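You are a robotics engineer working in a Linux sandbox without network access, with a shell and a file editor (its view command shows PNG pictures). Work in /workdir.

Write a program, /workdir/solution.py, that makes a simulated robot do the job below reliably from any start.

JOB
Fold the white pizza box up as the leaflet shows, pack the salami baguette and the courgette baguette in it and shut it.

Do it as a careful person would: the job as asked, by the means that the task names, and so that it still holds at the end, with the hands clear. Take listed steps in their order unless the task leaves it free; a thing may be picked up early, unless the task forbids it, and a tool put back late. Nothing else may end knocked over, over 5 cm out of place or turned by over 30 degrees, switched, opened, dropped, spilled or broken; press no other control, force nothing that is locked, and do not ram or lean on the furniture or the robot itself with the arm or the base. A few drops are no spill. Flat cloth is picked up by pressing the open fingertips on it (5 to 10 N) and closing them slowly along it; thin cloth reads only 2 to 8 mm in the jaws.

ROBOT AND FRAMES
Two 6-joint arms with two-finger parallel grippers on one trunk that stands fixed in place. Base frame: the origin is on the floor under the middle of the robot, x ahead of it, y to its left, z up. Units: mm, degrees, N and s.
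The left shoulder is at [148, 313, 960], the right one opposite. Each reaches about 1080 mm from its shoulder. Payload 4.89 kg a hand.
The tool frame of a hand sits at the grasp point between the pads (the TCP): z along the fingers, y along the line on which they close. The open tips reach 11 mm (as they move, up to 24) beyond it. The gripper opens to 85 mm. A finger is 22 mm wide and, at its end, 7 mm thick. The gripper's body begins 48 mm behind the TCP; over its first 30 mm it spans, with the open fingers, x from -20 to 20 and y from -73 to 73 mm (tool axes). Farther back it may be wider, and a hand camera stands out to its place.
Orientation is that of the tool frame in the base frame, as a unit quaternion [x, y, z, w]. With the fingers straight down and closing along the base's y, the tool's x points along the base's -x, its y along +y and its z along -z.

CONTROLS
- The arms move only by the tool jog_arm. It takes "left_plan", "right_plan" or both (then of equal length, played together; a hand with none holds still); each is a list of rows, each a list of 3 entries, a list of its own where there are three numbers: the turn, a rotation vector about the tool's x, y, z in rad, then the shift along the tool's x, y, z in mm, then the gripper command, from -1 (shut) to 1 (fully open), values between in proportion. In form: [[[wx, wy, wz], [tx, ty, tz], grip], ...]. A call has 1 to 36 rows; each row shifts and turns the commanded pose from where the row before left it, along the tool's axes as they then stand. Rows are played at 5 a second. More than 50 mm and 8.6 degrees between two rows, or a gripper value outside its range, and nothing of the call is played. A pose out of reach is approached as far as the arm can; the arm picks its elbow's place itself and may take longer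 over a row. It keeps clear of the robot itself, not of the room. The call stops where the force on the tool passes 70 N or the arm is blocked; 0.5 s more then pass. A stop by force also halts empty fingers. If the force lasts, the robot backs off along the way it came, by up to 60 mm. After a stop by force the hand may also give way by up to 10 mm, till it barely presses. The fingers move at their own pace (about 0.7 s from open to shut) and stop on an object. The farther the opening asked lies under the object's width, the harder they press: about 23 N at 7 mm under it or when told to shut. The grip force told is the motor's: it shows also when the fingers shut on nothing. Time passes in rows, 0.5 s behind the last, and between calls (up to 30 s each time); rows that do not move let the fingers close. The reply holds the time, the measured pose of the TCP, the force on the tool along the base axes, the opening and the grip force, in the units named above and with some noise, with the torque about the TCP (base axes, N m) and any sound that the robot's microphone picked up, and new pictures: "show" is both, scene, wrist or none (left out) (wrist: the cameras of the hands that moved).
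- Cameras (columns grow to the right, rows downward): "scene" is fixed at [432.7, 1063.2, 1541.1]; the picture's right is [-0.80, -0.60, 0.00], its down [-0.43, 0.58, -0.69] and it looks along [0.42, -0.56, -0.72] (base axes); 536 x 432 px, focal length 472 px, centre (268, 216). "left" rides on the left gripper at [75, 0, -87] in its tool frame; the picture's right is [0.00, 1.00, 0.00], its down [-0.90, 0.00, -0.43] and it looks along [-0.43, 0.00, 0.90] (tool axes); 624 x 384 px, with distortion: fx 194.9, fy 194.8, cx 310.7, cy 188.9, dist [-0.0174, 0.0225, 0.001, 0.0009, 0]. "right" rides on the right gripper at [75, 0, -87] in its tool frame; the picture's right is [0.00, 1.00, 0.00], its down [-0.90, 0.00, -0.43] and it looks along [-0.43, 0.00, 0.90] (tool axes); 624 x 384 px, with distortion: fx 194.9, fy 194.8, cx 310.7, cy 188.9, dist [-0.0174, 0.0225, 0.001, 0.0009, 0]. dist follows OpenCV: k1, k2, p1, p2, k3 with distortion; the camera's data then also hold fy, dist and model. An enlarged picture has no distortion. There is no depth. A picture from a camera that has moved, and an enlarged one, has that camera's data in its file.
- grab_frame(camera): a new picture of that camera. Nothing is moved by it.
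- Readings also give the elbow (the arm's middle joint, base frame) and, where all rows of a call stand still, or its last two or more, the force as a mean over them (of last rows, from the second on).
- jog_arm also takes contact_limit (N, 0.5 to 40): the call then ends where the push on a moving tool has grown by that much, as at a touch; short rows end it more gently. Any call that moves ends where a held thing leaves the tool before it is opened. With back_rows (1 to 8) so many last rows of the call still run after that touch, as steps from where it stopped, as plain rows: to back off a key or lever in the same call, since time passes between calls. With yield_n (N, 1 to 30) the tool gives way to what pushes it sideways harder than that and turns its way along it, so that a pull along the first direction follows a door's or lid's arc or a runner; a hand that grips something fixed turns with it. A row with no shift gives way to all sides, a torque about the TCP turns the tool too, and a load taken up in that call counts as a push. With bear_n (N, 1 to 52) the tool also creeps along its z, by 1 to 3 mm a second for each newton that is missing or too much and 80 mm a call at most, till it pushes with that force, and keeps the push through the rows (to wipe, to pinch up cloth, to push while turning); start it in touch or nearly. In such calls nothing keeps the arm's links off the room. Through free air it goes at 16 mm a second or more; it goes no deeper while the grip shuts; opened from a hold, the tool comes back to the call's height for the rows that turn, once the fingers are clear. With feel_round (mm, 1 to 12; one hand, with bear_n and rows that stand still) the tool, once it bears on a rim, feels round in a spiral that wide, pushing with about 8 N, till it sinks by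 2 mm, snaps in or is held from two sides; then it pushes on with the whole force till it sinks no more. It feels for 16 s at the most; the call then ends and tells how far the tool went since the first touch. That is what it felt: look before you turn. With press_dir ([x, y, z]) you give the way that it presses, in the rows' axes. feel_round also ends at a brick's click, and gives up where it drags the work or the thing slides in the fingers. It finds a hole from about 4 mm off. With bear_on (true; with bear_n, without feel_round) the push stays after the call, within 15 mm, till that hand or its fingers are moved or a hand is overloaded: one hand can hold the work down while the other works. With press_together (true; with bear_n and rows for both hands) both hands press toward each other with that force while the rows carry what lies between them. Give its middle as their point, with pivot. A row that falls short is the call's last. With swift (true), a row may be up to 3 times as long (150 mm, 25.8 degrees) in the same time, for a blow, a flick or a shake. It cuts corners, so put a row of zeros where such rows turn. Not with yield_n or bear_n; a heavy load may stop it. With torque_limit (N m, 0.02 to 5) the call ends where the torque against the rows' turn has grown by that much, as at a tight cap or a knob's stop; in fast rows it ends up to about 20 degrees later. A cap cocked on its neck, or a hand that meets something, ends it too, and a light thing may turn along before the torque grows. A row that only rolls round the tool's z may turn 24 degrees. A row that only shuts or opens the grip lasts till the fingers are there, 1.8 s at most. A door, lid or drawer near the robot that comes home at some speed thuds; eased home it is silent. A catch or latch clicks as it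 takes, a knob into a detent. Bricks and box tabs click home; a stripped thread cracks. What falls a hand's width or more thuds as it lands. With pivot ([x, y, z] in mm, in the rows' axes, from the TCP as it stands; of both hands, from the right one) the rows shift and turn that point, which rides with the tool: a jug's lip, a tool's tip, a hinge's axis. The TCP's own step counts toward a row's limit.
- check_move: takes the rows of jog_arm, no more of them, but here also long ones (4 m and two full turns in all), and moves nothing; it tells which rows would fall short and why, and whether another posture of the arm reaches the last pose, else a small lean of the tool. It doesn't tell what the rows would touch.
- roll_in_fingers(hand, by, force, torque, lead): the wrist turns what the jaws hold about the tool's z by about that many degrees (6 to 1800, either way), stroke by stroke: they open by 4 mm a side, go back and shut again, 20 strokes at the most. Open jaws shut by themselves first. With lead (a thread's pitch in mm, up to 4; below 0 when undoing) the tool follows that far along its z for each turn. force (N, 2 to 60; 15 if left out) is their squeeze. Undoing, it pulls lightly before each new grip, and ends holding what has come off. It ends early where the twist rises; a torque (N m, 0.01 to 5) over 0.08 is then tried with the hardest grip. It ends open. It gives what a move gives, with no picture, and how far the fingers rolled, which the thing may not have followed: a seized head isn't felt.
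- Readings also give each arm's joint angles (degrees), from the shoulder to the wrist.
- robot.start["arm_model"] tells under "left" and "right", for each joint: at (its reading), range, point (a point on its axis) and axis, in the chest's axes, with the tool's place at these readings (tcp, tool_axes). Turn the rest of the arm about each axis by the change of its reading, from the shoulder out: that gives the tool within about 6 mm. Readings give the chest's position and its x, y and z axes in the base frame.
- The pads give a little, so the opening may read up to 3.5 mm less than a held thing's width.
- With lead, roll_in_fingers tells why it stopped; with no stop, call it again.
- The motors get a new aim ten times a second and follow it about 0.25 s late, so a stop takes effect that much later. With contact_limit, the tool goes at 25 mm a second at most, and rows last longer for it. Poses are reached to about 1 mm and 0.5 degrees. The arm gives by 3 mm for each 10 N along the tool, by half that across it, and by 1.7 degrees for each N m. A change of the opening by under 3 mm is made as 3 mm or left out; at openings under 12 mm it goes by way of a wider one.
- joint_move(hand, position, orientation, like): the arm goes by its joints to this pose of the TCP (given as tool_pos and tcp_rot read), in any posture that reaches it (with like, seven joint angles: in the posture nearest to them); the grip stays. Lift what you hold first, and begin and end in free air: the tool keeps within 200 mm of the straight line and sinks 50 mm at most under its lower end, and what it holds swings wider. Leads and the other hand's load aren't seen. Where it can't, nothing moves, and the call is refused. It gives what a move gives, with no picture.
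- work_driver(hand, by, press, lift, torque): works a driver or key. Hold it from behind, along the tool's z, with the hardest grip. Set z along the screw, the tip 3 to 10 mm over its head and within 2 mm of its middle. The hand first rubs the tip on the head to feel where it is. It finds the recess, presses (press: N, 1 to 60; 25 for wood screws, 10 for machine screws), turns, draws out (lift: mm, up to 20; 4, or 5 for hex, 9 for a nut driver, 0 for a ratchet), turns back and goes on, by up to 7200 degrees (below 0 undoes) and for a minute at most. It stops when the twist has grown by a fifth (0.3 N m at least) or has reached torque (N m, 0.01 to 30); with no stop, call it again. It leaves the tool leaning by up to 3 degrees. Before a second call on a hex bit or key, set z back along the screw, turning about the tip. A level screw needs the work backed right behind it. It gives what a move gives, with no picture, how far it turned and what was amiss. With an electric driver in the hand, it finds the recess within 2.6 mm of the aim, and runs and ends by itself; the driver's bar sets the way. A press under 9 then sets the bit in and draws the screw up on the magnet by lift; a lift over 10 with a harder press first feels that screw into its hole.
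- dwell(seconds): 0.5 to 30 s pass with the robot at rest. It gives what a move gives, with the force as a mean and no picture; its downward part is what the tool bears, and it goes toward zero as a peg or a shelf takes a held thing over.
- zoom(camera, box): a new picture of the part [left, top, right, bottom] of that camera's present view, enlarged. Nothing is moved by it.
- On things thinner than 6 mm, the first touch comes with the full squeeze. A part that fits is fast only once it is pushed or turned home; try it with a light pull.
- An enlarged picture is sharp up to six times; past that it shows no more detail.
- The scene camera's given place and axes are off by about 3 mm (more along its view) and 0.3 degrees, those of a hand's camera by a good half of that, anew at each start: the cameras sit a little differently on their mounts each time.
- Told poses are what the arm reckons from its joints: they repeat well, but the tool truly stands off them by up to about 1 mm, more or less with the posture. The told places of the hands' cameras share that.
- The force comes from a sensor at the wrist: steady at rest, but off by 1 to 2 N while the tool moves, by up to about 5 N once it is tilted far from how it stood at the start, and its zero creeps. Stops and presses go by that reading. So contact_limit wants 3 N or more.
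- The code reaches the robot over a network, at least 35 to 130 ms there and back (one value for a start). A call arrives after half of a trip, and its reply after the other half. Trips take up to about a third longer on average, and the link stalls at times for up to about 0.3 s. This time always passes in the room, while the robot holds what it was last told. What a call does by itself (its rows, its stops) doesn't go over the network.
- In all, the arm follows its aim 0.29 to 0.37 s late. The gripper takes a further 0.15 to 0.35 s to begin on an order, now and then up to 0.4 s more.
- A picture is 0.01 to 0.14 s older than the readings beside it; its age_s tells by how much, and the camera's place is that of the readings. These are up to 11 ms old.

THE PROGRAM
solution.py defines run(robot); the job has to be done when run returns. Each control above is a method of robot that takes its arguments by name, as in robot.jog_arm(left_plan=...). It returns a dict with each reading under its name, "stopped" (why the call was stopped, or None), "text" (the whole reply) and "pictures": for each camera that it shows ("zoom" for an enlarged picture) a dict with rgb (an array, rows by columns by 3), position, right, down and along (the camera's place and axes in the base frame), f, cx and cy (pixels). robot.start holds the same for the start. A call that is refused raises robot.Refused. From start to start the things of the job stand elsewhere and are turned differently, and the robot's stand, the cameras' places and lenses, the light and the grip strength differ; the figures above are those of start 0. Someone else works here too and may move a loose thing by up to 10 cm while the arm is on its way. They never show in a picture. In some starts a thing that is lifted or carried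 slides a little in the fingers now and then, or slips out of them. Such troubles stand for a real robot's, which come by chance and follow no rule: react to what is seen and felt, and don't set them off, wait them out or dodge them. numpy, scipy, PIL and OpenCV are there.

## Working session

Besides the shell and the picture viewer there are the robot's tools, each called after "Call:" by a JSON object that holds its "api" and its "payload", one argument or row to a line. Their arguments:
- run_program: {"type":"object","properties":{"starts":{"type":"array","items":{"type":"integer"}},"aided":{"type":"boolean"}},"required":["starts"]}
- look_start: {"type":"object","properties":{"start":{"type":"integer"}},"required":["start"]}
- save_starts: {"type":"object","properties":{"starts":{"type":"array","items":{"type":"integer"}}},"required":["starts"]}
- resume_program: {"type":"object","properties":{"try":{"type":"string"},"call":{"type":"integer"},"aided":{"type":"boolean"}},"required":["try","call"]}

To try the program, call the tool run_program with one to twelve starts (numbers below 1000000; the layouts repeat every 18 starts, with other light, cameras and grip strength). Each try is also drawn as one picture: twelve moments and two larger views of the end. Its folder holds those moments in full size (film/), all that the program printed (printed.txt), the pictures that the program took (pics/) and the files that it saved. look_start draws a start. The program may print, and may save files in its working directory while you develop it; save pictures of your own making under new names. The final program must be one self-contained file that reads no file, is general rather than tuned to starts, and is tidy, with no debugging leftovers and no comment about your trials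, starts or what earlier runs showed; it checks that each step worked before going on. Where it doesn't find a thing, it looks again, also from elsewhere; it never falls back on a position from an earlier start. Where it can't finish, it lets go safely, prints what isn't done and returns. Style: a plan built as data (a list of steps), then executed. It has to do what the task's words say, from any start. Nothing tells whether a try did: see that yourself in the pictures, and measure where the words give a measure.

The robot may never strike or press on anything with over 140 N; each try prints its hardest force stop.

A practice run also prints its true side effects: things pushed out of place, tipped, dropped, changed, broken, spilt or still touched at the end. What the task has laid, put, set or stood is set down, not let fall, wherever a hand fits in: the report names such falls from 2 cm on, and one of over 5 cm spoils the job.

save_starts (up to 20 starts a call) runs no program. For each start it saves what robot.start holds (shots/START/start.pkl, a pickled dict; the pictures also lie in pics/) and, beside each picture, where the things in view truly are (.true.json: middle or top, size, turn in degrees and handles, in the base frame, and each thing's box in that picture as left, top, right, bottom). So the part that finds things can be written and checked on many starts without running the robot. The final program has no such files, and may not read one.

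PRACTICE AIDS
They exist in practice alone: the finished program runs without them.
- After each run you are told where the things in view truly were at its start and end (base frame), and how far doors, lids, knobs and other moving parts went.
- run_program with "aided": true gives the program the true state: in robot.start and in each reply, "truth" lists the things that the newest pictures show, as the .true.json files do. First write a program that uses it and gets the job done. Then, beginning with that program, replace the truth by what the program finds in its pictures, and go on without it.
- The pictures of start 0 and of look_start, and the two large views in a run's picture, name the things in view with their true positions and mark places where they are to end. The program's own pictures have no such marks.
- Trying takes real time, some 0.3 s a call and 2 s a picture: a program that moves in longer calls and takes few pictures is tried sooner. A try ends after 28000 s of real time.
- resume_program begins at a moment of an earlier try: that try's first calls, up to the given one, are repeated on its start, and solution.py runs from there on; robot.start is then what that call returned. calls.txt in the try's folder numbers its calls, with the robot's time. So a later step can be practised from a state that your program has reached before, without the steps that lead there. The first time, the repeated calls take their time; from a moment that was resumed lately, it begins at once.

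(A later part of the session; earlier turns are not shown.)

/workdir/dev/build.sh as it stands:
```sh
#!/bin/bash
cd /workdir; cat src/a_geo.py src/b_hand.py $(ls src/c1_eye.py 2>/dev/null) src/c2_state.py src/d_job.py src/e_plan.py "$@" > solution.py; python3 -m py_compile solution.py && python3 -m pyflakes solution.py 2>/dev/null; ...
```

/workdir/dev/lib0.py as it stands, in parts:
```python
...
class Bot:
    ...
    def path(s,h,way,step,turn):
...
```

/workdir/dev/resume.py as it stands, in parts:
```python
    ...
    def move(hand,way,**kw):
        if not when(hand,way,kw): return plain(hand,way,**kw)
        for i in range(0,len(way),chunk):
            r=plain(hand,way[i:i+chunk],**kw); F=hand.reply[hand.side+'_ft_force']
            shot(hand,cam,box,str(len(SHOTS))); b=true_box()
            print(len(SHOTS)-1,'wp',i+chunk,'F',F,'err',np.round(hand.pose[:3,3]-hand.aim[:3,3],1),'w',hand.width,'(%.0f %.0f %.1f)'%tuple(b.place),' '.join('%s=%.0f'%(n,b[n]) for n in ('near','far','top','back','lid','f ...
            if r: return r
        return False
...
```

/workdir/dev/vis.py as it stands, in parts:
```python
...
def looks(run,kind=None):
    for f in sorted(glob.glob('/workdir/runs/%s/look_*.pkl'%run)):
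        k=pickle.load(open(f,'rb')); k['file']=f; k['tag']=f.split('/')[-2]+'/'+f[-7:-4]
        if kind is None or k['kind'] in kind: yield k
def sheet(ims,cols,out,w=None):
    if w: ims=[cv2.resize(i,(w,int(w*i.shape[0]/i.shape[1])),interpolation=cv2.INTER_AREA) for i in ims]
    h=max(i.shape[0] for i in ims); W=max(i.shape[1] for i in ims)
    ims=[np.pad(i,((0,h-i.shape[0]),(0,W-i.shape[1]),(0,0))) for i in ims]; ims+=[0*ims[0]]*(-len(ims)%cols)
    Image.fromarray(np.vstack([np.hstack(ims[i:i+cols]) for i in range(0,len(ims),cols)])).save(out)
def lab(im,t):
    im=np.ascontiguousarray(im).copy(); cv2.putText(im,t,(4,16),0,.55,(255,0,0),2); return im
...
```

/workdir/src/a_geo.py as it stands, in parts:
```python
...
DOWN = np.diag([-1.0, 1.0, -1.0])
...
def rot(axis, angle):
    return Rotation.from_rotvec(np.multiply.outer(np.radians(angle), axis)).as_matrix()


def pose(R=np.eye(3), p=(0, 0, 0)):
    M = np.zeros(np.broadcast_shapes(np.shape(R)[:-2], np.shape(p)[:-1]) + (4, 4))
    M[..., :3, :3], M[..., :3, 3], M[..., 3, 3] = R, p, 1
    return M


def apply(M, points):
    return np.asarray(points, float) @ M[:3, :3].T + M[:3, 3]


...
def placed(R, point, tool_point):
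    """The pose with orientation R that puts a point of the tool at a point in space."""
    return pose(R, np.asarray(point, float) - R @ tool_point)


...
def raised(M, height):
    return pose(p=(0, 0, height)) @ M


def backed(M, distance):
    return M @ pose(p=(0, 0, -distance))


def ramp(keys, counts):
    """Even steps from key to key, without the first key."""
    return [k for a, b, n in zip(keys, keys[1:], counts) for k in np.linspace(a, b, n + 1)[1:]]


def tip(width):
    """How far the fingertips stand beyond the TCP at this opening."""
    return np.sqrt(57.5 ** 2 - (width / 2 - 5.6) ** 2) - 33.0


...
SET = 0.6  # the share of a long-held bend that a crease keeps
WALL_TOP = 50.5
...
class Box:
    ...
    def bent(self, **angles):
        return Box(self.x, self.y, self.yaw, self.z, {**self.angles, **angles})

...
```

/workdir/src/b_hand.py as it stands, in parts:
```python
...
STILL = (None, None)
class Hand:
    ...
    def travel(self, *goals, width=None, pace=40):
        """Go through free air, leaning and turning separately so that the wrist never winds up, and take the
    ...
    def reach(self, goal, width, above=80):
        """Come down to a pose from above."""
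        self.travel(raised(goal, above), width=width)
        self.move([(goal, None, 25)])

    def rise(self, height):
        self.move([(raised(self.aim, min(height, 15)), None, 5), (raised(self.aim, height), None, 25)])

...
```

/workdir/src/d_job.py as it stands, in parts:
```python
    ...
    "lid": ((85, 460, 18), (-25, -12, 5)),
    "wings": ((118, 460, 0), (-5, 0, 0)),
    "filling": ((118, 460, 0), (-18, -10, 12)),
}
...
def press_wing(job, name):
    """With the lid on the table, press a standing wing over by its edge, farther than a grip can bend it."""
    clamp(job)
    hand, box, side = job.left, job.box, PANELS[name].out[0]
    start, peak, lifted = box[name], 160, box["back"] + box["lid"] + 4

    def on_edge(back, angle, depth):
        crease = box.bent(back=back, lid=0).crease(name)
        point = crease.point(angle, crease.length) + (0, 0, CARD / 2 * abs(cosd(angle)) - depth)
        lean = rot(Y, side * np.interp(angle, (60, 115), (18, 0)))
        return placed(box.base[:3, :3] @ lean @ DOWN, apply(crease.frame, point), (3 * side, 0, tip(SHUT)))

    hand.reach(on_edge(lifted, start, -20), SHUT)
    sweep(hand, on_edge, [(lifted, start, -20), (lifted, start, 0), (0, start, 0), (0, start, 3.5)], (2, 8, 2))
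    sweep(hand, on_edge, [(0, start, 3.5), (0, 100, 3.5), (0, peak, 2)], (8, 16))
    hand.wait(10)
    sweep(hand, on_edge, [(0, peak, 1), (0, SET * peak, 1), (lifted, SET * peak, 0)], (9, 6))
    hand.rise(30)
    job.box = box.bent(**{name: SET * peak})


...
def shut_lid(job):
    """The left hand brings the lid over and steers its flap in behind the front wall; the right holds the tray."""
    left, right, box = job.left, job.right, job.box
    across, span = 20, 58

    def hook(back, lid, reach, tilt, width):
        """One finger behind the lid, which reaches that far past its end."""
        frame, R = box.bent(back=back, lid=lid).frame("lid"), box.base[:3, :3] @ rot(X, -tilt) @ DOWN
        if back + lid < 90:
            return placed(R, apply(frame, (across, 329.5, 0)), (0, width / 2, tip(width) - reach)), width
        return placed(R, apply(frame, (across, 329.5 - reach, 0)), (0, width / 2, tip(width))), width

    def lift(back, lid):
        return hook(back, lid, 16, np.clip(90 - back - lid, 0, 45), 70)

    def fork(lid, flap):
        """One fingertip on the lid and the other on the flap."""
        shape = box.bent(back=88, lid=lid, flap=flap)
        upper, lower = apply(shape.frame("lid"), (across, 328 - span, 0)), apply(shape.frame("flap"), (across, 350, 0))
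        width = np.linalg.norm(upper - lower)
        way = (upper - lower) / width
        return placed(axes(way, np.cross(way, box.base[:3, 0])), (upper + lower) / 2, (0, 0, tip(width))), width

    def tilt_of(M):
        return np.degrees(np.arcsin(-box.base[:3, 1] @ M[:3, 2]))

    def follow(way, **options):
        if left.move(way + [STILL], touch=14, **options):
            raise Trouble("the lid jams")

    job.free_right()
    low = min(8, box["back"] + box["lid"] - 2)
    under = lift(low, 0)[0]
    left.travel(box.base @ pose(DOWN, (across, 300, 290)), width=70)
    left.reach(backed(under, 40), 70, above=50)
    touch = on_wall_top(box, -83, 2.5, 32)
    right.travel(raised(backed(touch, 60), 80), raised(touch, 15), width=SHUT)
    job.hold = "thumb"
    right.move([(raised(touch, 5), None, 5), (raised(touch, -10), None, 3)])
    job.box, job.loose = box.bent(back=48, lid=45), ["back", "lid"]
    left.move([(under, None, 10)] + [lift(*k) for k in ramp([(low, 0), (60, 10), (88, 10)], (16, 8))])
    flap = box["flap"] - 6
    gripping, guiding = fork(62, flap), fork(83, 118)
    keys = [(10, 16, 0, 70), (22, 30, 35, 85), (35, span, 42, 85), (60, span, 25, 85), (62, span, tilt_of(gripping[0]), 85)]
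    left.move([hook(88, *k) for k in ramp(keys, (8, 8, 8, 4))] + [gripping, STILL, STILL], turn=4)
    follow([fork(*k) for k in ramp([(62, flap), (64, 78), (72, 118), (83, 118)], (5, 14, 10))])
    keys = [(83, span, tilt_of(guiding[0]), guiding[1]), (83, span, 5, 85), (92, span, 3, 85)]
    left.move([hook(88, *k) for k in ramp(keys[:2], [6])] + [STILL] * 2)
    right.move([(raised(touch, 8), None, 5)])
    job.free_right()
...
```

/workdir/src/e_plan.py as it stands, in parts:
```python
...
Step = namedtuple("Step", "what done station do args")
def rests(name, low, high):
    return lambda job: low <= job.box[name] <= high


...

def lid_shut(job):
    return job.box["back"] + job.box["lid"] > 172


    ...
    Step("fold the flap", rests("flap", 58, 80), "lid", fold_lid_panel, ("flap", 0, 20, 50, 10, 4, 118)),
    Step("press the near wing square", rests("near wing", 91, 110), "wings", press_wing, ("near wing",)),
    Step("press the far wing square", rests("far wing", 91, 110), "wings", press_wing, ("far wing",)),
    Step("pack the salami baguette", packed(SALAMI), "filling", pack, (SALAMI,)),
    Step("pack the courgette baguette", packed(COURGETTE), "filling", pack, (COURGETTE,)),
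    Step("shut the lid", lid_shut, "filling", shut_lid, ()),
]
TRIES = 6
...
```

```bash
cd /workdir; sed -E 's/near=.. far=.. top=9. //; s/flap=.. //; s/ w 0.. / /' runs/053_start1803/log.txt | cut -c1-170
```

```text
[3] t=780 (711.5 459.8 -0.3 z739.5) err -0.5 -0.2 -0.3 back=10 nw=73 fw=71 top=90
0 wp 4 F [-1.7, 0.3, -0.5] err [0.8 0.2 0.6] (712 460 -0.5) back=10 lid=0 near wing=73 far wing=72
1 wp 8 F [-1.7, 0.8, -0.4] err [0.1 0.1 0. ] (712 460 -0.5) back=4 lid=-1 near wing=73 far wing=72
2 wp 12 F [-2.9, 0.5, 4.3] err [-0.2 -0.   2.1] (712 460 -0.5) back=0 lid=-0 near wing=72 far wing=72
3 wp 4 F [-2.7, -0.2, 3.2] err [0.2 0.2 2.2] (712 459 -1.1) back=0 lid=-0 near wing=82 far wing=72
4 wp 8 F [-2.9, 0.5, 5.1] err [0.4 0.1 3.2] (712 459 -1.1) back=0 lid=0 near wing=95 far wing=72
5 wp 12 F [-1.3, -0.6, 6.4] err [ 0.5 -0.2  3.2] (712 459 -1.1) back=0 lid=0 near wing=110 far wing=72
6 wp 16 F [-0.6, -0.3, 7.4] err [ 0.9 -0.5  3.8] (712 459 -1.1) back=0 lid=0 near wing=124 far wing=72
7 wp 20 F [0.8, -1.9, 5.4] err [ 1.3 -0.1  3.4] (712 459 -0.6) back=0 lid=0 near wing=141 far wing=72
8 wp 24 F [0.6, -1.1, 4.4] err [ 0.8 -0.   2.4] (712 460 -0.5) back=0 lid=0 near wing=158 far wing=72
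9 wp 4 F [-0.4, 0.5, 1.5] err [-0.2 -0.5  0.9] (712 460 -0.5) back=0 lid=-0 near wing=129 far wing=72
10 wp 8 F [-1.0, -0.4, -0.5] err [-0.1  0.   1.3] (712 460 -0.5) back=0 lid=-0 near wing=97 far wing=72
11 wp 12 F [-0.9, 0.1, -0.7] err [-0.3  0.   0.4] (712 460 -0.5) back=0 lid=-0 near wing=95 far wing=72
12 wp 16 F [-1.2, 0.6, -0.5] err [ 0.  -0.3  0.5] (712 460 -0.5) back=0 lid=-0 near wing=95 far wing=72
[40] t=836 (710.8 459.9 -0.6 z739.5) err -1.2 -0.1 -0.1 nw=95 fw=71 top=90
13 wp 4 F [0.1, -1.5, 0.6] err [ 0.3 -0.5  0.5] (712 460 -0.5) back=0 lid=-0 near wing=95 far wing=72
14 wp 8 F [1.1, -1.7, 0.3] err [ 0.4 -0.2  0.2] (712 460 -0.5) back=0 lid=-0 near wing=95 far wing=72
15 wp 12 F [1.0, -1.7, 3.4] err [ 0.7 -0.7  1.7] (712 460 -0.5) back=0 lid=-0 near wing=95 far wing=71
16 wp 4 F [2.6, -0.7, 4.0] err [ 0.8 -0.   1.8] (711 460 0.0) back=0 lid=0 near wing=95 far wing=82
17 wp 8 F [1.9, -0.4, 4.7] err [ 0.1 -0.2  2.5] (711 460 0.0) back=0 lid=0 near wing=95 far wing=97
18 wp 12 F [1.0, -0.2, 5.5] err [ 0.8 -0.3  2.9] (711 460 0.0) back=0 lid=0 near wing=95 far wing=111
19 wp 16 F [-1.4, -1.3, 7.0] err [ 0.5 -0.4  3.4] (711 460 0.0) back=0 lid=0 near wing=95 far wing=125
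20 wp 20 F [-3.0, -1.3, 5.8] err [-0.3 -0.5  3.3] (711 460 0.0) back=0 lid=0 near wing=95 far wing=141
21 wp 24 F [-3.7, -1.4, 5.0] err [ 0.2 -0.6  2.4] (712 460 0.0) back=0 lid=0 near wing=95 far wing=158
22 wp 4 F [-0.9, 0.4, 1.4] err [ 0.5 -0.7  1.1] (712 460 0.0) back=0 lid=-0 near wing=95 far wing=129
23 wp 8 F [-0.7, -1.2, 0.1] err [ 1.4 -0.2  1. ] (712 460 0.0) back=0 lid=-0 near wing=95 far wing=96
24 wp 12 F [-0.2, -0.8, -0.4] err [ 1.2 -0.3  0.7] (712 460 -0.5) back=0 lid=-0 near wing=95 far wing=93
25 wp 16 F [-0.5, -0.7, -0.3] err [ 0.8 -0.3  1.2] (712 460 -0.5) back=0 lid=-0 near wing=95 far wing=93
[73] t=893 (710.8 460.1 -0.6 z739.5) err -1.2 0.1 -0.1 nw=95 fw=93 top=90
The box is folded, packed and shut.
```

```bash
cd /workdir; python3 - <<'E'
p='src/d_job.py'; s=open(p).read()
def rep(a,b):
    global s
    assert s.count(a)==1,a
    s=s.replace(a,b)
rep('''    "wings": ((118, 460, 0), (-5, 0, 0)),
    "filling": ((118, 460, 0), (-18, -10, 12)),''','''    "wing": ((118, 460, 0), (-5, 0, 0)),
    "filling": ((110, 455, 14), (-8, -5, 0)),''')
rep('box[name], 160,','box[name], 163,')
rep('''[(0, peak, 1), (0, SET * peak, 1), (lifted, SET * peak, 0)], (9, 6))''','''[(0, peak, 1), (0, 108, 0), (lifted, 105, -5)], (9, 6))''')
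rep('''    across, span = 20, 58

    def hook(back, lid, reach, tilt, width):
        """One finger behind the lid, which reaches that far past its end."""
        frame, R = box.bent(back=back, lid=lid).frame("lid"), box.base[:3, :3] @ rot(X, -tilt) @ DOWN
        if back + lid < 90:
            return placed(R, apply(frame, (across, 329.5, 0)), (0, width / 2, tip(width) - reach)), width
        return placed(R, apply(frame, (across, 329.5 - reach, 0)), (0, width / 2, tip(width))), width

    def lift(back, lid):
        return hook(back, lid, 16, np.clip(90 - back - lid, 0, 45), 70)
''','''    across, span = 20, 58

    def hook(back, lid, reach, tilt, width):
        """One finger behind the lid, reaching that far past its end. It gets under it off the table's edge."""
        kept, x = max(box["lid"] - lid, 0), np.interp(back + lid, (10, 60), (-60, across))
        frame, R = box.bent(back=back - kept, lid=lid + kept).frame("lid"), box.base[:3, :3] @ rot(X, -tilt) @ DOWN
        if back + lid < 90:
            return placed(R, apply(frame, (x, 329.5, 0)), (0, width / 2, tip(width) - reach)), width
        return placed(R, apply(frame, (x, 329.5 - reach, 0)), (0, width / 2, tip(width))), width

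    def lift(angle):
        lid = np.interp(angle, (0, 70), (0, 10))
        return hook(angle - lid, lid, 16, np.clip(90 - angle, 0, 45), 70)
''')
rep('''    low = min(8, box["back"] + box["lid"] - 2)
    under = lift(low, 0)[0]
    left.travel(box.base @ pose(DOWN, (across, 300, 290)), width=70)
    left.reach(backed(under, 40), 70, above=50)
''','''    rising = [lift(angle) for angle in np.linspace(box["back"] + box["lid"] - 2, 98, 28)]
    under = rising[0][0]
    left.travel(box.base @ pose(DOWN, (0, 280, 290)), width=70)
    left.reach(backed(under, 40), 70, above=50)
''')
rep('''    left.move([(under, None, 10)] + [lift(*k) for k in ramp([(low, 0), (60, 10), (88, 10)], (16, 8))])
''','''    left.move([(under, None, 10)] + rising)
''')
s+='''

def press_lid(job):
    hand, width = job.left, 50
    spot = job.box.base @ placed(rot(Z, -90) @ DOWN, (0, -50, WALL_TOP), (0, 0, tip(width)))
    hand.reach(raised(spot, 45), width)
    hand.move([(raised(spot, -10), None, 2), STILL], touch=15)
    hand.rise(60)
    job.box = job.box.bent(back=88, lid=93)
'''
open(p,'w').write(s)
p='src/e_plan.py'; s=open(p).read()
i=s.index('    Step("press the near'); j=s.index('    Step("pack the salami')
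s=s[:i]+'''    Step("press the far wing square", rests("far wing", 91, 110), "lid", press_wing, ("far wing",)),
    Step("press the near wing square", rests("near wing", 91, 110), "wing", press_wing, ("near wing",)),
'''+s[j:]
rep('''def lid_shut(job):
    return job.box["back"] + job.box["lid"] > 172
''','''def lid_past(angle):
    return lambda job: job.box["back"] + job.box["lid"] > angle
''')
rep('''    Step("shut the lid", lid_shut, "filling", shut_lid, ()),
''','''    Step("shut the lid and tuck its flap in", lid_past(170), "filling", shut_lid, ()),
    Step("press the lid home", lid_past(178), None, press_lid, ()),
''')
open(p,'w').write(s)
E
python3 dev/mock.py 17 | tail -15;python3 dev/mock.py 11 | tail -15; dev/build.sh dev/shim.py
```

```text
fold the near wing           left  err  0.0 elbow  73..150 J5   84.. 115 J6   -2.. 101 low  122 xmax  803 gap 181
fold the far wing            left  err  0.0 elbow  21..114 J5   90.. 115 J6   -2..  94 low   72 xmax  946 gap 208
fold the flap                left  err  0.0 elbow  72..104 J5   65.. 121 J6  -39..  -2 low  156 xmax  750 gap 248
press the far wing square    left  err  0.0 elbow  61.. 94 J5   90..  92 J6  -14..  -2 low   77 xmax  813 gap 300
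carry [763. 460.   0.]       left  err  0.0 elbow  48..112 J5   89..  90 J6  -21.. 100 low   90 xmax  852 gap 412
carry [763. 460.   0.]       right err  0.0 elbow  28.. 97 J5   45..  89 J6  -83..  18 low   53 xmax  814 gap 323
press the near wing square   left  err  0.0 elbow  48..102 J5   81..  90 J6  -40.. -21 low   77 xmax  852 gap 267
press the near wing square   right err  0.0 elbow  27.. 95 J5   54..  86 J6  -44..  14 low   53 xmax  751 gap 292
carry [752. 450.  14.]       left  err  0.0 elbow  53..106 J5   89..  90 J6  -14..  90 low   90 xmax  842 gap 426
carry [752. 450.  14.]       right err  0.0 elbow  27.. 97 J5   53..  89 J6  -48..  18 low   53 xmax  751 gap 323
pack the salami baguette     left  err  0.0 elbow  57.. 80 J5   90..  90 J6  -89..  11 low   62 xmax  855 gap 219
pack the courgette baguette  left  err  0.0 elbow  51.. 96 J5   90..  90 J6  -89..   5 low   62 xmax  903 gap 294
shut the lid and tuck its fl left  err  0.0 elbow  56.. 83 J5   49.. 104 J6  -51..  10 low  100 xmax  845 gap  60
shut the lid and tuck its fl right err  0.0 elbow  35.. 97 J5   32..  89 J6  -76..  18 low   37 xmax  830 gap  68
press the lid home           left  err  0.0 elbow  56.. 85 J5   90..  90 J6  -85..   0 low  102 xmax  840 gap 419
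fold the near wing           left  err  0.0 elbow  75..152 J5   73.. 117 J6   -9..  96 low  119 xmax  787 gap 181
fold the far wing            left  err  0.0 elbow  26..116 J5   90.. 116 J6   -9..  88 low   72 xmax  942 gap 191
fold the flap                left  err  0.0 elbow  75..106 J5   67.. 120 J6  -44..  -8 low   84 xmax  731 gap 227
press the far wing square    left  err  0.0 elbow  62.. 94 J5   90..  93 J6  -20..  -8 low   77 xmax  808 gap 286
carry [713. 460.   0.]       left  err  0.0 elbow  61..118 J5   89..  90 J6  -23..  92 low   90 xmax  802 gap 428
carry [713. 460.   0.]       right err  0.0 elbow  40.. 97 J5   46..  89 J6  -72..  18 low   53 xmax  751 gap 323
press the near wing square   left  err  0.0 elbow  61..110 J5   81..  90 J6  -43.. -23 low   77 xmax  802 gap 262
press the near wing square   right err  0.0 elbow  42.. 95 J5   55..  86 J6  -42..  14 low   53 xmax  709 gap 292
carry [705. 455.  14.]       left  err  0.0 elbow  65..114 J5   89..  90 J6  -16..  88 low   90 xmax  792 gap 430
carry [705. 455.  14.]       right err  0.0 elbow  42.. 97 J5   54..  89 J6  -46..  18 low   53 xmax  709 gap 323
pack the salami baguette     left  err  0.0 elbow  59.. 90 J5   90..  90 J6  -91..   3 low   62 xmax  874 gap 308
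pack the courgette baguette  left  err  0.0 elbow  59..105 J5   90..  90 J6  -91..   9 low   62 xmax  850 gap 234
shut the lid and tuck its fl left  err  0.0 elbow  67.. 92 J5   49.. 104 J6  -54..   9 low  100 xmax  798 gap  60
shut the lid and tuck its fl right err  0.0 elbow  47.. 97 J5   33..  89 J6  -73..  18 low   37 xmax  783 gap  68
press the lid home           left  err  0.0 elbow  67.. 95 J5   90..  90 J6  -86..  -1 low  102 xmax  793 gap 414
```

Call:
{"api": "run_program", "payload": {
  "starts": [3600,3601,3604,3606,3609,3610],
  "aided": false
}}

```text
start 3600: the program ran to its end; ended at 1067 s after 449 calls; force stops 0; side effects: none; picture: runs/054_start3600/film.png
truly, at the start (base frame, mm): white pizza box middle [843.0, 476.0, 741.0], turned 8.0 degrees; salami baguette middle [715.0, 178.0, 763.0], turned -161.0 degrees; white pizza box inside top [843.0, 478.0, 743.0], turned 8.0 degrees; courgette baguette middle [738.0, 88.0, 763.0], turned -169.0 degrees; serving board middle [727.0, 134.0, 746.0], turned -166.0 degrees; red plug middle [756.0, -58.0, 747.0], turned -81.0 degrees; white pizza box left side middle [729.0, 459.0, 741.0], turned to 0.0 degrees (shut 90.0, open 0.0); white pizza box left back ear middle [711.0, 578.0, 741.0], turned to 0.0 degrees (shut 90.0, open 0.0); yellow plug middle [758.0, -198.0, 747.0], turned -81.0 degrees; white pizza box left front ear middle [747.0, 338.0, 741.0], turned to -0.0 degrees (shut 90.0, open 0.0)
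truly, at the end (base frame, mm): white pizza box middle [706.0, 463.0, 741.0], turned 14.0 degrees; salami baguette middle [745.0, 475.0, 754.0], turned -75.0 degrees; white pizza box inside top [705.0, 464.0, 743.0], turned 14.0 degrees; courgette baguette middle [668.0, 450.0, 754.0], turned 104.0 degrees; white pizza box lid middle [704.0, 469.0, 787.0], turned to 94.1 degrees (shut 90.0, open 0.0); white pizza box wall top middle [729.0, 372.0, 789.0], turned to 93.2 degrees (shut 90.0, open 0.0); white pizza box right lid wing middle [787.0, 488.0, 768.0], turned to 95.8 degrees (shut 90.0, open 0.0); white pizza box right side middle [795.0, 485.0, 766.0], turned to 89.7 degrees (shut 90.0, open 0.0); white pizza box right front ear middle [789.0, 388.0, 766.0], turned to 89.6 degrees (shut 90.0, open 0.0); white pizza box lid flap middle [727.0, 380.0, 765.0], turned to 85.6 degrees (shut 90.0, open 0.0); white pizza box inner wall middle [728.0, 376.0, 766.0], turned to 85.9 degrees (shut 90.0, open 0.0); white pizza box front wall middle [730.0, 369.0, 766.0], turned to 89.4 degrees (shut 90.0, open 0.0); white pizza box right back ear middle [745.0, 569.0, 766.0], turned to 89.4 degrees (shut 90.0, open 0.0); white pizza box back wall middle [682.0, 557.0, 766.0], turned to 87.5 degrees (shut 90.0, open 0.0); white pizza box left lid wing middle [623.0, 446.0, 768.0], turned to 96.4 degrees (shut 90.0, open 0.0); white pizza box left side middle [617.0, 440.0, 766.0], turned to 89.9 degrees (shut 90.0, open 0.0)
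truly, parts that move: white pizza box left side turns from 90 (shut) to 0 (open) degrees: 0 at the start, 0 to 147.1 on the way, 89.9 at the end; white pizza box left back ear turns from 90 (shut) to 0 (open) degrees: 0 at the start, -27.2 to 151.5 on the way, 90 at the end; white pizza box left front ear turns from 90 (shut) to 0 (open) degrees: -0 at the start, -26.7 to 151.5 on the way, 89.6 at the end; white pizza box back wall turns from 90 (shut) to 0 (open) degrees: -0 at the start, -0.7 to 90.5 on the way, 87.5 at the end; white pizza box lid turns from 90 (shut) to 0 (open) degrees: 0 at the start, -2.9 to 94.1 on the way, 94.1 at the end; white pizza box left lid wing turns from 90 (shut) to 0 (open) degrees: 0 at the start, 0 to 162.3 on the way, 96.4 at the end; white pizza box right back ear turns from 90 (shut) to 0 (open) degrees: 0 at the start, -27.8 to 151.9 on the way, 89.4 at the end; white pizza box right side turns from 90 (shut) to 0 (open) degrees: 0 at the start, 0 to 147.7 on the way, 89.7 at the end
The box is folded, packed and shut.

start 3601: the program ran to its end; ended at 1162 s after 463 calls; force stops 0; side effects: none; picture: runs/054_start3601/film.png
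truly, at the start (base frame, mm): white pizza box middle [748.0, 511.0, 741.0], turned -21.0 degrees; salami baguette middle [810.0, 183.0, 763.0], turned -133.0 degrees; white pizza box inside top [749.0, 512.0, 743.0], turned -21.0 degrees; courgette baguette middle [871.0, 114.0, 763.0], turned -141.0 degrees; red plug middle [756.0, -58.0, 747.0], turned -81.0 degrees; yellow plug middle [758.0, -198.0, 747.0], turned -81.0 degrees; white pizza box left front ear middle [597.0, 437.0, 741.0], turned to -0.0 degrees (shut 90.0, open 0.0); serving board middle [840.0, 149.0, 746.0], turned -138.0 degrees; white pizza box left side middle [640.0, 551.0, 741.0], turned to 0.0 degrees (shut 90.0, open 0.0); white pizza box front wall middle [706.0, 398.0, 741.0], turned to -0.0 degrees (shut 90.0, open 0.0); white pizza box wall top middle [696.0, 372.0, 741.0], turned to -0.0 degrees (shut 90.0, open 0.0); white pizza box inner wall middle [686.0, 347.0, 741.0], turned to 0.0 degrees (shut 90.0, open 0.0); white pizza box left back ear middle [683.0, 664.0, 741.0], turned to 0.0 degrees (shut 90.0, open 0.0)
truly, at the end (base frame, mm): white pizza box middle [719.0, 398.0, 741.0], turned 11.0 degrees; salami baguette middle [758.0, 421.0, 754.0], turned -80.0 degrees; white pizza box inside top [718.0, 399.0, 743.0], turned 11.0 degrees; courgette baguette middle [679.0, 406.0, 754.0], turned -82.0 degrees; red plug middle [756.0, -58.0, 747.0], turned -81.0 degrees; serving board middle [840.0, 150.0, 746.0], turned -138.0 degrees; yellow plug middle [758.0, -198.0, 747.0], turned -81.0 degrees; white pizza box wall top middle [737.0, 306.0, 789.0], turned to 92.5 degrees (shut 90.0, open 0.0); white pizza box left front ear middle [675.0, 294.0, 766.0], turned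 to 89.6 degrees (shut 90.0, open 0.0); white pizza box front wall middle [737.0, 302.0, 766.0], turned to 89.4 degrees (shut 90.0, open 0.0); white pizza box inner wall middle [736.0, 309.0, 766.0], turned to 86.6 degrees (shut 90.0, open 0.0)
truly, parts that move: white pizza box left front ear turns from 90 (shut) to 0 (open) degrees: -0 at the start, -27.8 to 151.4 on the way, 89.6 at the end; white pizza box left side turns from 90 (shut) to 0 (open) degrees: 0 at the start, 0 to 148 on the way, 89.7 at the end; white pizza box front wall turns from 90 (shut) to 0 (open) degrees: -0 at the start, -1.7 to 90.6 on the way, 89.4 at the end; white pizza box wall top turns from 90 (shut) to 0 (open) degrees: -0 at the start, -0.4 to 94.4 on the way, 92.5 at the end; white pizza box inner wall turns from 90 (shut) to 0 (open) degrees: 0 at the start, -0.5 to 125.9 on the way, 86.6 at the end; white pizza box left back ear turns from 90 (shut) to 0 (open) degrees: 0 at the start, -28.3 to 152.3 on the way, 90.5 at the end; white pizza box back wall turns from 90 (shut) to 0 (open) degrees: -0 at the start, -1 to 90.5 on the way, 50 at the end; white pizza box right side turns from 90 (shut) to 0 (open) degrees: 0 at the start, 0 to 147.7 on the way, 89.8 at the end
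Trying to shut the lid and tuck its flap in: the lid jams.
Trying to shut the lid and tuck its flap in: the lid jams.
Stopped: the box is nowhere to be seen. Not done: shut the lid and tuck its flap in; press the lid home.

start 3604: the program ran to its end; ended at 783 s after 347 calls; force stops 0; side effects: none; picture: runs/054_start3604/film.png
truly, at the start (base frame, mm): white pizza box middle [746.0, 513.0, 741.0], turned -9.0 degrees; salami baguette middle [791.0, 159.0, 763.0], turned -55.0 degrees; white pizza box inside top [747.0, 515.0, 743.0], turned -9.0 degrees; courgette baguette middle [871.0, 205.0, 763.0], turned -63.0 degrees; red plug middle [756.0, -58.0, 747.0], turned -81.0 degrees; white pizza box left side middle [632.0, 530.0, 741.0], turned to 0.0 degrees (shut 90.0, open 0.0); white pizza box left front ear middle [614.0, 409.0, 741.0], turned to -0.0 degrees (shut 90.0, open 0.0); yellow plug middle [758.0, -198.0, 747.0], turned -81.0 degrees; white pizza box left back ear middle [650.0, 649.0, 741.0], turned to 0.0 degrees (shut 90.0, open 0.0); white pizza box front wall middle [728.0, 394.0, 741.0], turned to -0.0 degrees (shut 90.0, open 0.0); white pizza box wall top middle [724.0, 367.0, 741.0], turned to -0.0 degrees (shut 90.0, open 0.0); white pizza box inner wall middle [720.0, 340.0, 741.0], turned to 0.0 degrees (shut 90.0, open 0.0); serving board middle [830.0, 181.0, 746.0], turned -60.0 degrees; white pizza box back wall middle [764.0, 632.0, 741.0], turned to -0.0 degrees (shut 90.0, open 0.0); white pizza box left lid wing middle [678.0, 766.0, 741.0], turned to 0.0 degrees (shut 90.0, open 0.0)
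truly, at the end (base frame, mm): white pizza box middle [678.0, 561.0, 741.0], turned -31.0 degrees; salami baguette middle [791.0, 159.0, 763.0], turned -55.0 degrees; white pizza box inside top [679.0, 562.0, 743.0], turned -31.0 degrees; courgette baguette middle [871.0, 205.0, 763.0], turned -63.0 degrees; white pizza box right back ear middle [782.0, 608.0, 767.0], turned to 89.9 degrees (shut 90.0, open 0.0); white pizza box right side middle [758.0, 514.0, 766.0], turned to 87.5 degrees (shut 90.0, open 0.0); white pizza box left back ear middle [669.0, 675.0, 767.0], turned to 90.0 degrees (shut 90.0, open 0.0); white pizza box back wall middle [740.0, 665.0, 741.0], turned to -0.0 degrees (shut 90.0, open 0.0); white pizza box left side middle [598.0, 608.0, 766.0], turned to 86.1 degrees (shut 90.0, open 0.0); white pizza box inner wall middle [612.0, 448.0, 796.0], turned to 57.4 degrees (shut 90.0, open 0.0); white pizza box right front ear middle [686.0, 448.0, 767.0], turned to 90.0 degrees (shut 90.0, open 0.0); white pizza box left front ear middle [576.0, 513.0, 767.0], turned to 89.7 degrees (shut 90.0, open 0.0); white pizza box wall top middle [608.0, 442.0, 772.0], turned to 18.9 degrees (shut 90.0, open 0.0); white pizza box front wall middle [619.0, 461.0, 755.0], turned to 34.8 degrees (shut 90.0, open 0.0); white pizza box lid middle [799.0, 764.0, 741.0], turned to -0.0 degrees (shut 90.0, open 0.0); white pizza box right lid wing middle [891.0, 713.0, 742.0], turned to 0.4 degrees (shut 90.0, open 0.0)
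truly, parts that move: white pizza box left side turns from 90 (shut) to 0 (open) degrees: 0 at the start, 0 to 147 on the way, 86.1 at the end; white pizza box left front ear turns from 90 (shut) to 0 (open) degrees: -0 at the start, -26.1 to 151.3 on the way, 89.7 at the end; white pizza box left back ear turns from 90 (shut) to 0 (open) degrees: 0 at the start, -26.6 to 152.1 on the way, 90 at the end; white pizza box front wall turns from 90 (shut) to 0 (open) degrees: -0 at the start, -1.7 to 90.5 on the way, 34.8 at the end; white pizza box wall top turns from 90 (shut) to 0 (open) degrees: -0 at the start, -0.1 to 44.9 on the way, 18.9 at the end; white pizza box inner wall turns from 90 (shut) to 0 (open) degrees: 0 at the start, -0.5 to 129.9 on the way, 57.4 at the end; white pizza box back wall turns from 90 (shut) to 0 (open) degrees: -0 at the start, -0.9 to 4.1 on the way, -0 at the end; white pizza box left lid wing turns from 90 (shut) to 0 (open) degrees: 0 at the start, 0 to 1.4 on the way, 1.2 at the end
Trying to fold the front wall up and roll it over into its slots: the left hand holds no rolled wall: the fingers stand at 13.3 mm.
Trying to fold the front wall up and roll it over into its slots: the right hand was stopped in row 3 (right hand): the arm was blocked (forearm on so
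Trying to fold the front wall up and roll it over into its slots: the right hand was stopped in row 3 (right hand): the arm was blocked (forearm on so
Trying to fold the front wall up and roll it over into its slots: the left hand holds no rolled wall: the fingers stand at 14.0 mm.
Stopped: could not fold the front wall up and roll it over into its slots. Not done: fold the front wall up and roll it over into its slots; raise the

start 3606: the program ran to its end; ended at 1071 s after 442 calls; force stops 0; side effects: none; picture: runs/054_start3606/film.png
truly, at the start (base frame, mm): white pizza box middle [780.0, 561.0, 741.0], turned 12.0 degrees; salami baguette middle [808.0, 129.0, 763.0], turned 37.0 degrees; white pizza box inside top [780.0, 562.0, 743.0], turned 12.0 degrees; courgette baguette middle [760.0, 207.0, 763.0], turned 29.0 degrees; white pizza box left back ear middle [642.0, 654.0, 741.0], turned to 0.0 degrees (shut 90.0, open 0.0); white pizza box left lid wing middle [627.0, 773.0, 741.0], turned to 0.0 degrees (shut 90.0, open 0.0); white pizza box left side middle [667.0, 536.0, 741.0], turned to 0.0 degrees (shut 90.0, open 0.0); white pizza box back wall middle [755.0, 679.0, 741.0], turned to -0.0 degrees (shut 90.0, open 0.0); white pizza box left front ear middle [693.0, 417.0, 741.0], turned to -0.0 degrees (shut 90.0, open 0.0)
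truly, at the end (base frame, mm): white pizza box middle [709.0, 453.0, 741.0], turned 14.0 degrees; salami baguette middle [748.0, 463.0, 754.0], turned 104.0 degrees; white pizza box inside top [708.0, 455.0, 743.0], turned 14.0 degrees; courgette baguette middle [669.0, 443.0, 754.0], turned 103.0 degrees; white pizza box lid middle [707.0, 460.0, 786.0], turned to 94.5 degrees (shut 90.0, open 0.0); white pizza box wall top middle [732.0, 363.0, 789.0], turned to 92.6 degrees (shut 90.0, open 0.0); white pizza box right lid wing middle [790.0, 478.0, 767.0], turned to 96.4 degrees (shut 90.0, open 0.0); white pizza box right side middle [798.0, 476.0, 766.0], turned to 89.6 degrees (shut 90.0, open 0.0); white pizza box right front ear middle [792.0, 378.0, 766.0], turned to 89.6 degrees (shut 90.0, open 0.0); white pizza box right back ear middle [748.0, 560.0, 766.0], turned to 89.4 degrees (shut 90.0, open 0.0); white pizza box inner wall middle [731.0, 366.0, 766.0], turned to 86.6 degrees (shut 90.0, open 0.0); white pizza box lid flap middle [730.0, 371.0, 763.0], turned to 85.2 degrees (shut 90.0, open 0.0); white pizza box front wall middle [733.0, 359.0, 766.0], turned to 89.4 degrees (shut 90.0, open 0.0); white pizza box back wall middle [685.0, 548.0, 766.0], turned to 87.5 degrees (shut 90.0, open 0.0); white pizza box left lid wing middle [625.0, 437.0, 767.0], turned to 96.7 degrees (shut 90.0, open 0.0); white pizza box left side middle [620.0, 431.0, 766.0], turned to 90.0 degrees (shut 90.0, open 0.0)
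truly, parts that move: white pizza box left back ear turns from 90 (shut) to 0 (open) degrees: 0 at the start, -27.8 to 152.2 on the way, 90.5 at the end; white pizza box left lid wing turns from 90 (shut) to 0 (open) degrees: 0 at the start, 0 to 163.3 on the way, 96.7 at the end; white pizza box left side turns from 90 (shut) to 0 (open) degrees: 0 at the start, 0 to 147.7 on the way, 90 at the end; white pizza box back wall turns from 90 (shut) to 0 (open) degrees: -0 at the start, -1 to 90.5 on the way, 87.5 at the end; white pizza box left front ear turns from 90 (shut) to 0 (open) degrees: -0 at the start, -27.8 to 152.2 on the way, 89.6 at the end; white pizza box right side turns from 90 (shut) to 0 (open) degrees: 0 at the start, 0 to 147.8 on the way, 89.6 at the end; white pizza box front wall turns from 90 (shut) to 0 (open) degrees: -0 at the start, -1.8 to 90.5 on the way, 89.4 at the end; white pizza box wall top turns from 90 (shut) to 0 (open) degrees: -0 at the start, -0.1 to 94.2 on the way, 92.6 at the end
The box is folded, packed and shut.

start 3609: the program ran to its end; ended at 1055 s after 428 calls; force stops 0; side effects: none; picture: runs/054_start3609/film.png
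truly, at the start (base frame, mm): white pizza box middle [799.0, 465.0, 741.0], turned -9.0 degrees; salami baguette middle [809.0, 173.0, 763.0], turned 95.0 degrees; white pizza box inside top [799.0, 467.0, 743.0], turned -9.0 degrees; courgette baguette middle [717.0, 172.0, 763.0], turned 87.0 degrees; red plug middle [756.0, -58.0, 747.0], turned -81.0 degrees; serving board middle [764.0, 173.0, 746.0], turned 90.0 degrees; yellow plug middle [758.0, -198.0, 747.0], turned -81.0 degrees; white pizza box left side middle [685.0, 483.0, 741.0], turned to 0.0 degrees (shut 90.0, open 0.0); white pizza box left front ear middle [666.0, 362.0, 741.0], turned to -0.0 degrees (shut 90.0, open 0.0); white pizza box left back ear middle [704.0, 602.0, 741.0], turned to 0.0 degrees (shut 90.0, open 0.0); white pizza box inner wall middle [771.0, 292.0, 741.0], turned to 0.0 degrees (shut 90.0, open 0.0)
truly, at the end (base frame, mm): white pizza box middle [706.0, 455.0, 741.0], turned 14.0 degrees; white pizza box inside top [705.0, 457.0, 743.0], turned 14.0 degrees; courgette baguette middle [668.0, 442.0, 754.0], turned 104.0 degrees; white pizza box lid middle [704.0, 462.0, 786.0], turned to 94.5 degrees (shut 90.0, open 0.0); white pizza box wall top middle [728.0, 365.0, 789.0], turned to 92.9 degrees (shut 90.0, open 0.0); white pizza box right lid wing middle [787.0, 480.0, 767.0], turned to 95.8 degrees (shut 90.0, open 0.0); white pizza box right side middle [795.0, 477.0, 766.0], turned to 89.6 degrees (shut 90.0, open 0.0); white pizza box right front ear middle [789.0, 380.0, 766.0], turned to 89.6 degrees (shut 90.0, open 0.0); white pizza box right back ear middle [746.0, 562.0, 766.0], turned to 89.4 degrees (shut 90.0, open 0.0); white pizza box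 inner wall middle [727.0, 368.0, 766.0], turned to 86.2 degrees (shut 90.0, open 0.0); white pizza box lid flap middle [726.0, 373.0, 763.0], turned to 85.2 degrees (shut 90.0, open 0.0); white pizza box front wall middle [729.0, 361.0, 766.0], turned to 89.4 degrees (shut 90.0, open 0.0); white pizza box back wall middle [682.0, 550.0, 766.0], turned to 87.5 degrees (shut 90.0, open 0.0); white pizza box left lid wing middle [622.0, 439.0, 767.0], turned to 96.3 degrees (shut 90.0, open 0.0); white pizza box left side middle [617.0, 433.0, 766.0], turned to 89.9 degrees (shut 90.0, open 0.0); white pizza box left front ear middle [668.0, 350.0, 766.0], turned to 89.6 degrees (shut 90.0, open 0.0)
truly, parts that move: white pizza box left side turns from 90 (shut) to 0 (open) degrees: 0 at the start, 0 to 147.6 on the way, 89.9 at the end; white pizza box left front ear turns from 90 (shut) to 0 (open) degrees: -0 at the start, -27.8 to 152.1 on the way, 89.6 at the end; white pizza box left back ear turns from 90 (shut) to 0 (open) degrees: 0 at the start, -27.8 to 151.7 on the way, 90.2 at the end; white pizza box inner wall turns from 90 (shut) to 0 (open) degrees: 0 at the start, -0.2 to 127.9 on the way, 86.2 at the end; white pizza box back wall turns from 90 (shut) to 0 (open) degrees: -0 at the start, -1.2 to 90.5 on the way, 87.5 at the end; white pizza box right back ear turns from 90 (shut) to 0 (open) degrees: 0 at the start, -27.8 to 152.4 on the way, 89.4 at the end; white pizza box lid turns from 90 (shut) to 0 (open) degrees: 0 at the start, -2.9 to 94.5 on the way, 94.5 at the end; white pizza box left lid wing turns from 90 (shut) to 0 (open) degrees: 0 at the start, 0 to 162.6 on the way, 96.3 at the end
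The box is folded, packed and shut.

start 3610: the program ran to its end; ended at 1210 s after 514 calls; force stops 0; side effects: none; picture: runs/054_start3610/film.png
truly, at the start (base frame, mm): white pizza box middle [744.0, 472.0, 741.0], turned -7.0 degrees; salami baguette middle [698.0, 122.0, 763.0], turned -84.0 degrees; white pizza box inside top [744.0, 474.0, 743.0], turned -7.0 degrees; courgette baguette middle [790.0, 124.0, 763.0], turned -92.0 degrees; white pizza box left side middle [629.0, 487.0, 741.0], turned to 0.0 degrees (shut 90.0, open 0.0); white pizza box left front ear middle [614.0, 365.0, 741.0], turned to -0.0 degrees (shut 90.0, open 0.0); white pizza box left back ear middle [644.0, 606.0, 741.0], turned to 0.0 degrees (shut 90.0, open 0.0); red plug middle [756.0, -58.0, 747.0], turned -81.0 degrees; white pizza box front wall middle [728.0, 352.0, 741.0], turned to -0.0 degrees (shut 90.0, open 0.0); white pizza box wall top middle [725.0, 325.0, 741.0], turned to -0.0 degrees (shut 90.0, open 0.0); serving board middle [743.0, 123.0, 746.0], turned -89.0 degrees; white pizza box inner wall middle [722.0, 298.0, 741.0], turned to 0.0 degrees (shut 90.0, open 0.0); white pizza box back wall middle [759.0, 592.0, 741.0], turned to -0.0 degrees (shut 90.0, open 0.0); yellow plug middle [758.0, -198.0, 747.0], turned -81.0 degrees; white pizza box left lid wing middle [669.0, 723.0, 741.0], turned to 0.0 degrees (shut 90.0, open 0.0); white pizza box right side middle [858.0, 457.0, 741.0], turned to 0.0 degrees (shut 90.0, open 0.0)
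truly, at the end (base frame, mm): white pizza box middle [709.0, 457.0, 741.0], turned 14.0 degrees; salami baguette middle [747.0, 470.0, 754.0], turned -76.0 degrees; white pizza box inside top [708.0, 459.0, 743.0], turned 14.0 degrees; courgette baguette middle [782.0, 124.0, 763.0], turned -92.0 degrees; white pizza box right back ear middle [749.0, 563.0, 766.0], turned to 90.3 degrees (shut 90.0, open 0.0); white pizza box left back ear middle [623.0, 532.0, 766.0], turned to 90.4 degrees (shut 90.0, open 0.0); white pizza box back wall middle [679.0, 574.0, 742.0], turned to 0.1 degrees (shut 90.0, open 0.0); white pizza box right lid wing middle [732.0, 710.0, 760.0], turned to 97.0 degrees (shut 90.0, open 0.0); white pizza box right side middle [798.0, 480.0, 766.0], turned to 89.7 degrees (shut 90.0, open 0.0); white pizza box lid middle [651.0, 686.0, 742.0], turned to -0.0 degrees (shut 90.0, open 0.0); white pizza box left lid wing middle [568.0, 669.0, 760.0], turned to 97.6 degrees (shut 90.0, open 0.0); white pizza box left side middle [620.0, 435.0, 766.0], turned to 89.7 degrees (shut 90.0, open 0.0); white pizza box wall top middle [732.0, 367.0, 789.0], turned to 92.4 degrees (shut 90.0, open 0.0); white pizza box inner wall middle [731.0, 370.0, 766.0], turned to 86.8 degrees (shut 90.0, open 0.0); white pizza box right front ear middle [792.0, 382.0, 766.0], turned to 89.6 degrees (shut 90.0, open 0.0); white pizza box lid flap middle [627.0, 782.0, 760.0], turned to 67.8 degrees (shut 90.0, open 0.0)
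truly, parts that move: white pizza box left side turns from 90 (shut) to 0 (open) degrees: 0 at the start, 0 to 148.1 on the way, 89.7 at the end; white pizza box left front ear turns from 90 (shut) to 0 (open) degrees: -0 at the start, -27.8 to 152.2 on the way, 89.6 at the end; white pizza box left back ear turns from 90 (shut) to 0 (open) degrees: 0 at the start, -28.5 to 152.1 on the way, 90.4 at the end; white pizza box front wall turns from 90 (shut) to 0 (open) degrees: -0 at the start, -1.4 to 90.6 on the way, 89.4 at the end; white pizza box wall top turns from 90 (shut) to 0 (open) degrees: -0 at the start, -0.1 to 94.7 on the way, 92.4 at the end; white pizza box inner wall turns from 90 (shut) to 0 (open) degrees: 0 at the start, -0.5 to 129.3 on the way, 86.8 at the end; white pizza box back wall turns from 90 (shut) to 0 (open) degrees: -0 at the start, -1.6 to 85.7 on the way, 0.1 at the end; white pizza box left lid wing turns from 90 (shut) to 0 (open) degrees: 0 at the start, 0 to 163.3 on the way, 97.6 at the end
Trying to pack the courgette baguette: it is not in the fingers.
Trying to pack the courgette baguette: it is not in the fingers.
Trying to pack the courgette baguette: it is not in the fingers.
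Trying to pack the courgette baguette: it is not in the fingers.
Trying to pack the courgette baguette: it is not in the fingers.
Trying to pack the courgette baguette: it is not in the fingers.
Stopped: could not pack the courgette baguette. Not done: pack the courgette baguette; shut the lid and tuck its flap in; press the lid home.
```

```bash
cd /workdir; echo == 3601; tail -22 runs/054_start3601/log.txt | cut -c1-150; echo == 3604; tail -n +11 runs/054_start3604/log.txt | cut -c1-250; echo == 3610;  tail -n 42 runs/054_start3610/log.txt | head -24| cut -c1-150; grep -h "\] w " runs/054_start360[069]/log.txt runs/049*/log.txt | awk '{printf "%s/%s ", $3,$4}'
```

```text
== 3601
[314] t=754 (680.9 461.3 18.2 z740.0)  flap=66 nw=73 fw=97 top=90
[330] t=788 (714.0 460.2 0.0 z740.0)  flap=67 nw=73 fw=96 top=90
[344] t=831 (713.2 459.4 -0.2 z740.0)  flap=67 nw=97 fw=97 top=90
[360] t=864 (706.8 455.8 14.1 z740.0)  flap=67 nw=97 fw=96 top=90
   [369] STOP stopped in row 34 (left hand): the force on the tool changed by as muc
   [372] w 49.1 2.9 [0.15, -0.32, -1.06]
   [373] w 49.1 2.2 [0.18, -0.28, -1.05]
   [375] w 49.1 2.5 [0.86, -0.14, -1.7]
   [377] w 49.1 2.5 [0.0, -1.0, -1.46]
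[385] t=915 (706.7 455.6 14.0 z740.0)  flap=67 nw=97 fw=97 top=90 s
   [394] STOP stopped in row 34 (left hand): the force on the tool changed by as muc
   [397] w 49.1 3.8 [0.05, -0.57, -0.62]
   [398] w 49.1 3.8 [-0.01, -0.53, -0.63]
   [400] w 49.1 3.9 [-0.11, -0.39, -1.46]
   [402] w 49.1 3.9 [0.48, -1.15, -1.29]
[410] t=967 (704.7 455.2 14.0 z740.0)  flap=67 nw=97 fw=96 top=90 s c
   [420] STOP stopped in row 11 (left hand): the force on the tool changed by as muc
Trying to shut the lid and tuck its flap in: the lid jams.
[428] t=1021 (704.1 466.6 14.2 z740.0)  back=48 lid=46 top=90 s c
   [437] STOP stopped in row 7 (left hand): the force on the tool changed by as much
Trying to shut the lid and tuck its flap in: the lid jams.
Stopped: the box is nowhere to be seen. Not done: shut the lid and tuck its flap in; press the lid home.
== 3604
[143] t=359 (661.5 525.6 -30.3 z739.2)  near=87 nfe=-12 nbe=87 far=86 ffe=92 fbe=88
[158] t=402 (659.7 526.6 -29.6 z739.2)  near=86 nfe=91 nbe=88 far=87 ffe=92 fbe=89
[176] t=440 (660.1 527.0 -29.5 z739.2)  near=86 nfe=91 nbe=87 far=86 ffe=92 fbe=89 inner=44
   [179] STOP stopped in row 17 (left hand): the force on the tool changed by as muc
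Trying to fold the front wall up and roll it over into its slots: the left hand holds no rolled wall: the fingers stand at 13.3 mm.
[200] t=496 (664.4 529.2 -30.8 z739.5)  front=53 top=24 inner=72
   [203] STOP stopped in row 17 (left hand): the force on the tool changed by as muc
   [242] STOP stopped in row 3 (right hand): the arm was blocked (forearm on somethi
Trying to fold the front wall up and roll it over into its slots: the right hand was stopped in row 3 (right hand): the arm was blocked (forearm on something outside); the commanded pose is now the measured one.
[250] t=584 (722.9 555.7 -24.5 z739.3)  front=7 top=40 inner=73
[262] t=608 (659.9 525.8 -29.8 z739.3)  top=43 inner=75
   [265] STOP stopped in row 18 (left hand): the force on the tool changed by as muc
   [302] STOP stopped in row 3 (right hand): the arm was blocked (forearm on somethi
Trying to fold the front wall up and roll it over into its slots: the right hand was stopped in row 3 (right hand): the arm was blocked (forearm on something outside); the commanded pose is now the measured one.
[313] t=704 (752.1 537.2 -36.9 z739.4)  front=32 top=15 inner=58
[325] t=729 (659.7 525.5 -29.8 z739.4)  front=16 top=36 inner=71
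   [328] STOP stopped in row 17 (left hand): the force on the tool changed by as muc
Trying to fold the front wall up and roll it over into its slots: the left hand holds no rolled wall: the fingers stand at 14.0 mm.
[347] t=783 (677.3 560.0 -30.6 z739.3)  front=36 top=15 inner=61
Stopped: could not fold the front wall up and roll it over into its slots. Not done: fold the front wall up and roll it over into its slots; raise the back wall and the lid; fold the near wing; fold the far wing; fold the flap; press the far wing squ
== 3610
[317] t=765 (682.6 460.3 17.9 z739.5)  back=9 flap=67 nw=73 fw=72 top=90
[327] t=799 (682.2 460.4 17.9 z739.5)  flap=62 nw=73 fw=96 top=90
[343] t=834 (716.1 460.7 0.1 z739.5)  flap=65 nw=73 fw=96 top=90
[357] t=878 (717.1 460.2 0.2 z739.5)  flap=64 nw=97 fw=96 top=90
[373] t=912 (707.9 455.6 14.0 z739.5)  flap=60 nw=96 fw=96 top=90
   [382] STOP stopped in row 34 (left hand): the force on the tool changed by as muc
   [386] w 48.4 1.5 [-0.92, -0.44, -1.35]
   [387] w 48.4 2.3 [-1.04, -0.36, -1.41]
   [389] w 48.4 1.7 [-0.84, -0.44, -2.31]
   [391] w 48.4 1.9 [-0.83, -0.98, -2.17]
[399] t=967 (708.5 455.7 14.1 z739.5)  flap=60 nw=96 fw=96 top=90 s
   [408] STOP stopped in row 35 (left hand): the force on the tool changed by as muc
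   [412] w 47.5 0.6 [-1.03, -0.41, -2.07]
   [413] w 47.5 0.4 [-1.04, -0.41, -2.05]
Trying to pack the courgette baguette: it is not in the fingers.
[419] t=1008 (708.8 455.5 14.2 z739.5)  flap=61 nw=96 fw=96 top=90 s
   [428] STOP stopped in row 35 (left hand): the force on the tool changed by as muc
   [431] w 48.4 0.1 [-0.79, -0.43, -1.51]
   [432] w 48.4 0.3 [-0.85, -0.44, -1.49]
Trying to pack the courgette baguette: it is not in the fingers.
[438] t=1049 (708.9 455.5 14.1 z739.5)  flap=60 nw=96 fw=96 top=90 s
   [447] STOP stopped in row 35 (left hand): the force on the tool changed by as muc
   [450] w 48.4 0.6 [-0.88, -0.61, -1.56]
   [451] w 48.4 0.2 [-0.87, -0.57, -1.63]
49.6/4.7 49.6/5.1 49.6/5.0 49.6/5.0 49.6/2.9 49.6/2.9 49.6/2.7 49.6/3.2 49.0/2.3 49.0/3.0 49.0/2.7 49.0/2.9 49.8/4.3 49.8/3.8 49.8/3.5 49.8/4.2 49.7/3.2 49.7/3.5 49.7/3.1 49.7/2.9 49.7/3.4 49.7/3.3 49.7/2.5 49.2/2.4 49.9/3.0 49.9/2.4 49.6/2.1 49.6/2.5 49.6/2.4 49.6/1.8 49.6/2.0 49.6/2.5 49.6/2.8 49.6/2.9 49.6/2.7 49.6/2.3 49.9/3.1 49.9/3.6 49.3/2.0 49.3/2.2 
```

```bash
cd /workdir; python3 - <<'E'
import sys; sys.path.insert(0,'dev')
from vis import *
A=list(looks('054_start3601'))[-10:-5]+list(looks('054_start3604'))[-7:-3]+list(looks('054_start3610'))[-4:-1]
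sheet([lab(k['pic']['rgb'],k['tag']) for k in A],3,'/tmp/a.png',520)
E
```

```text
(no output)
```

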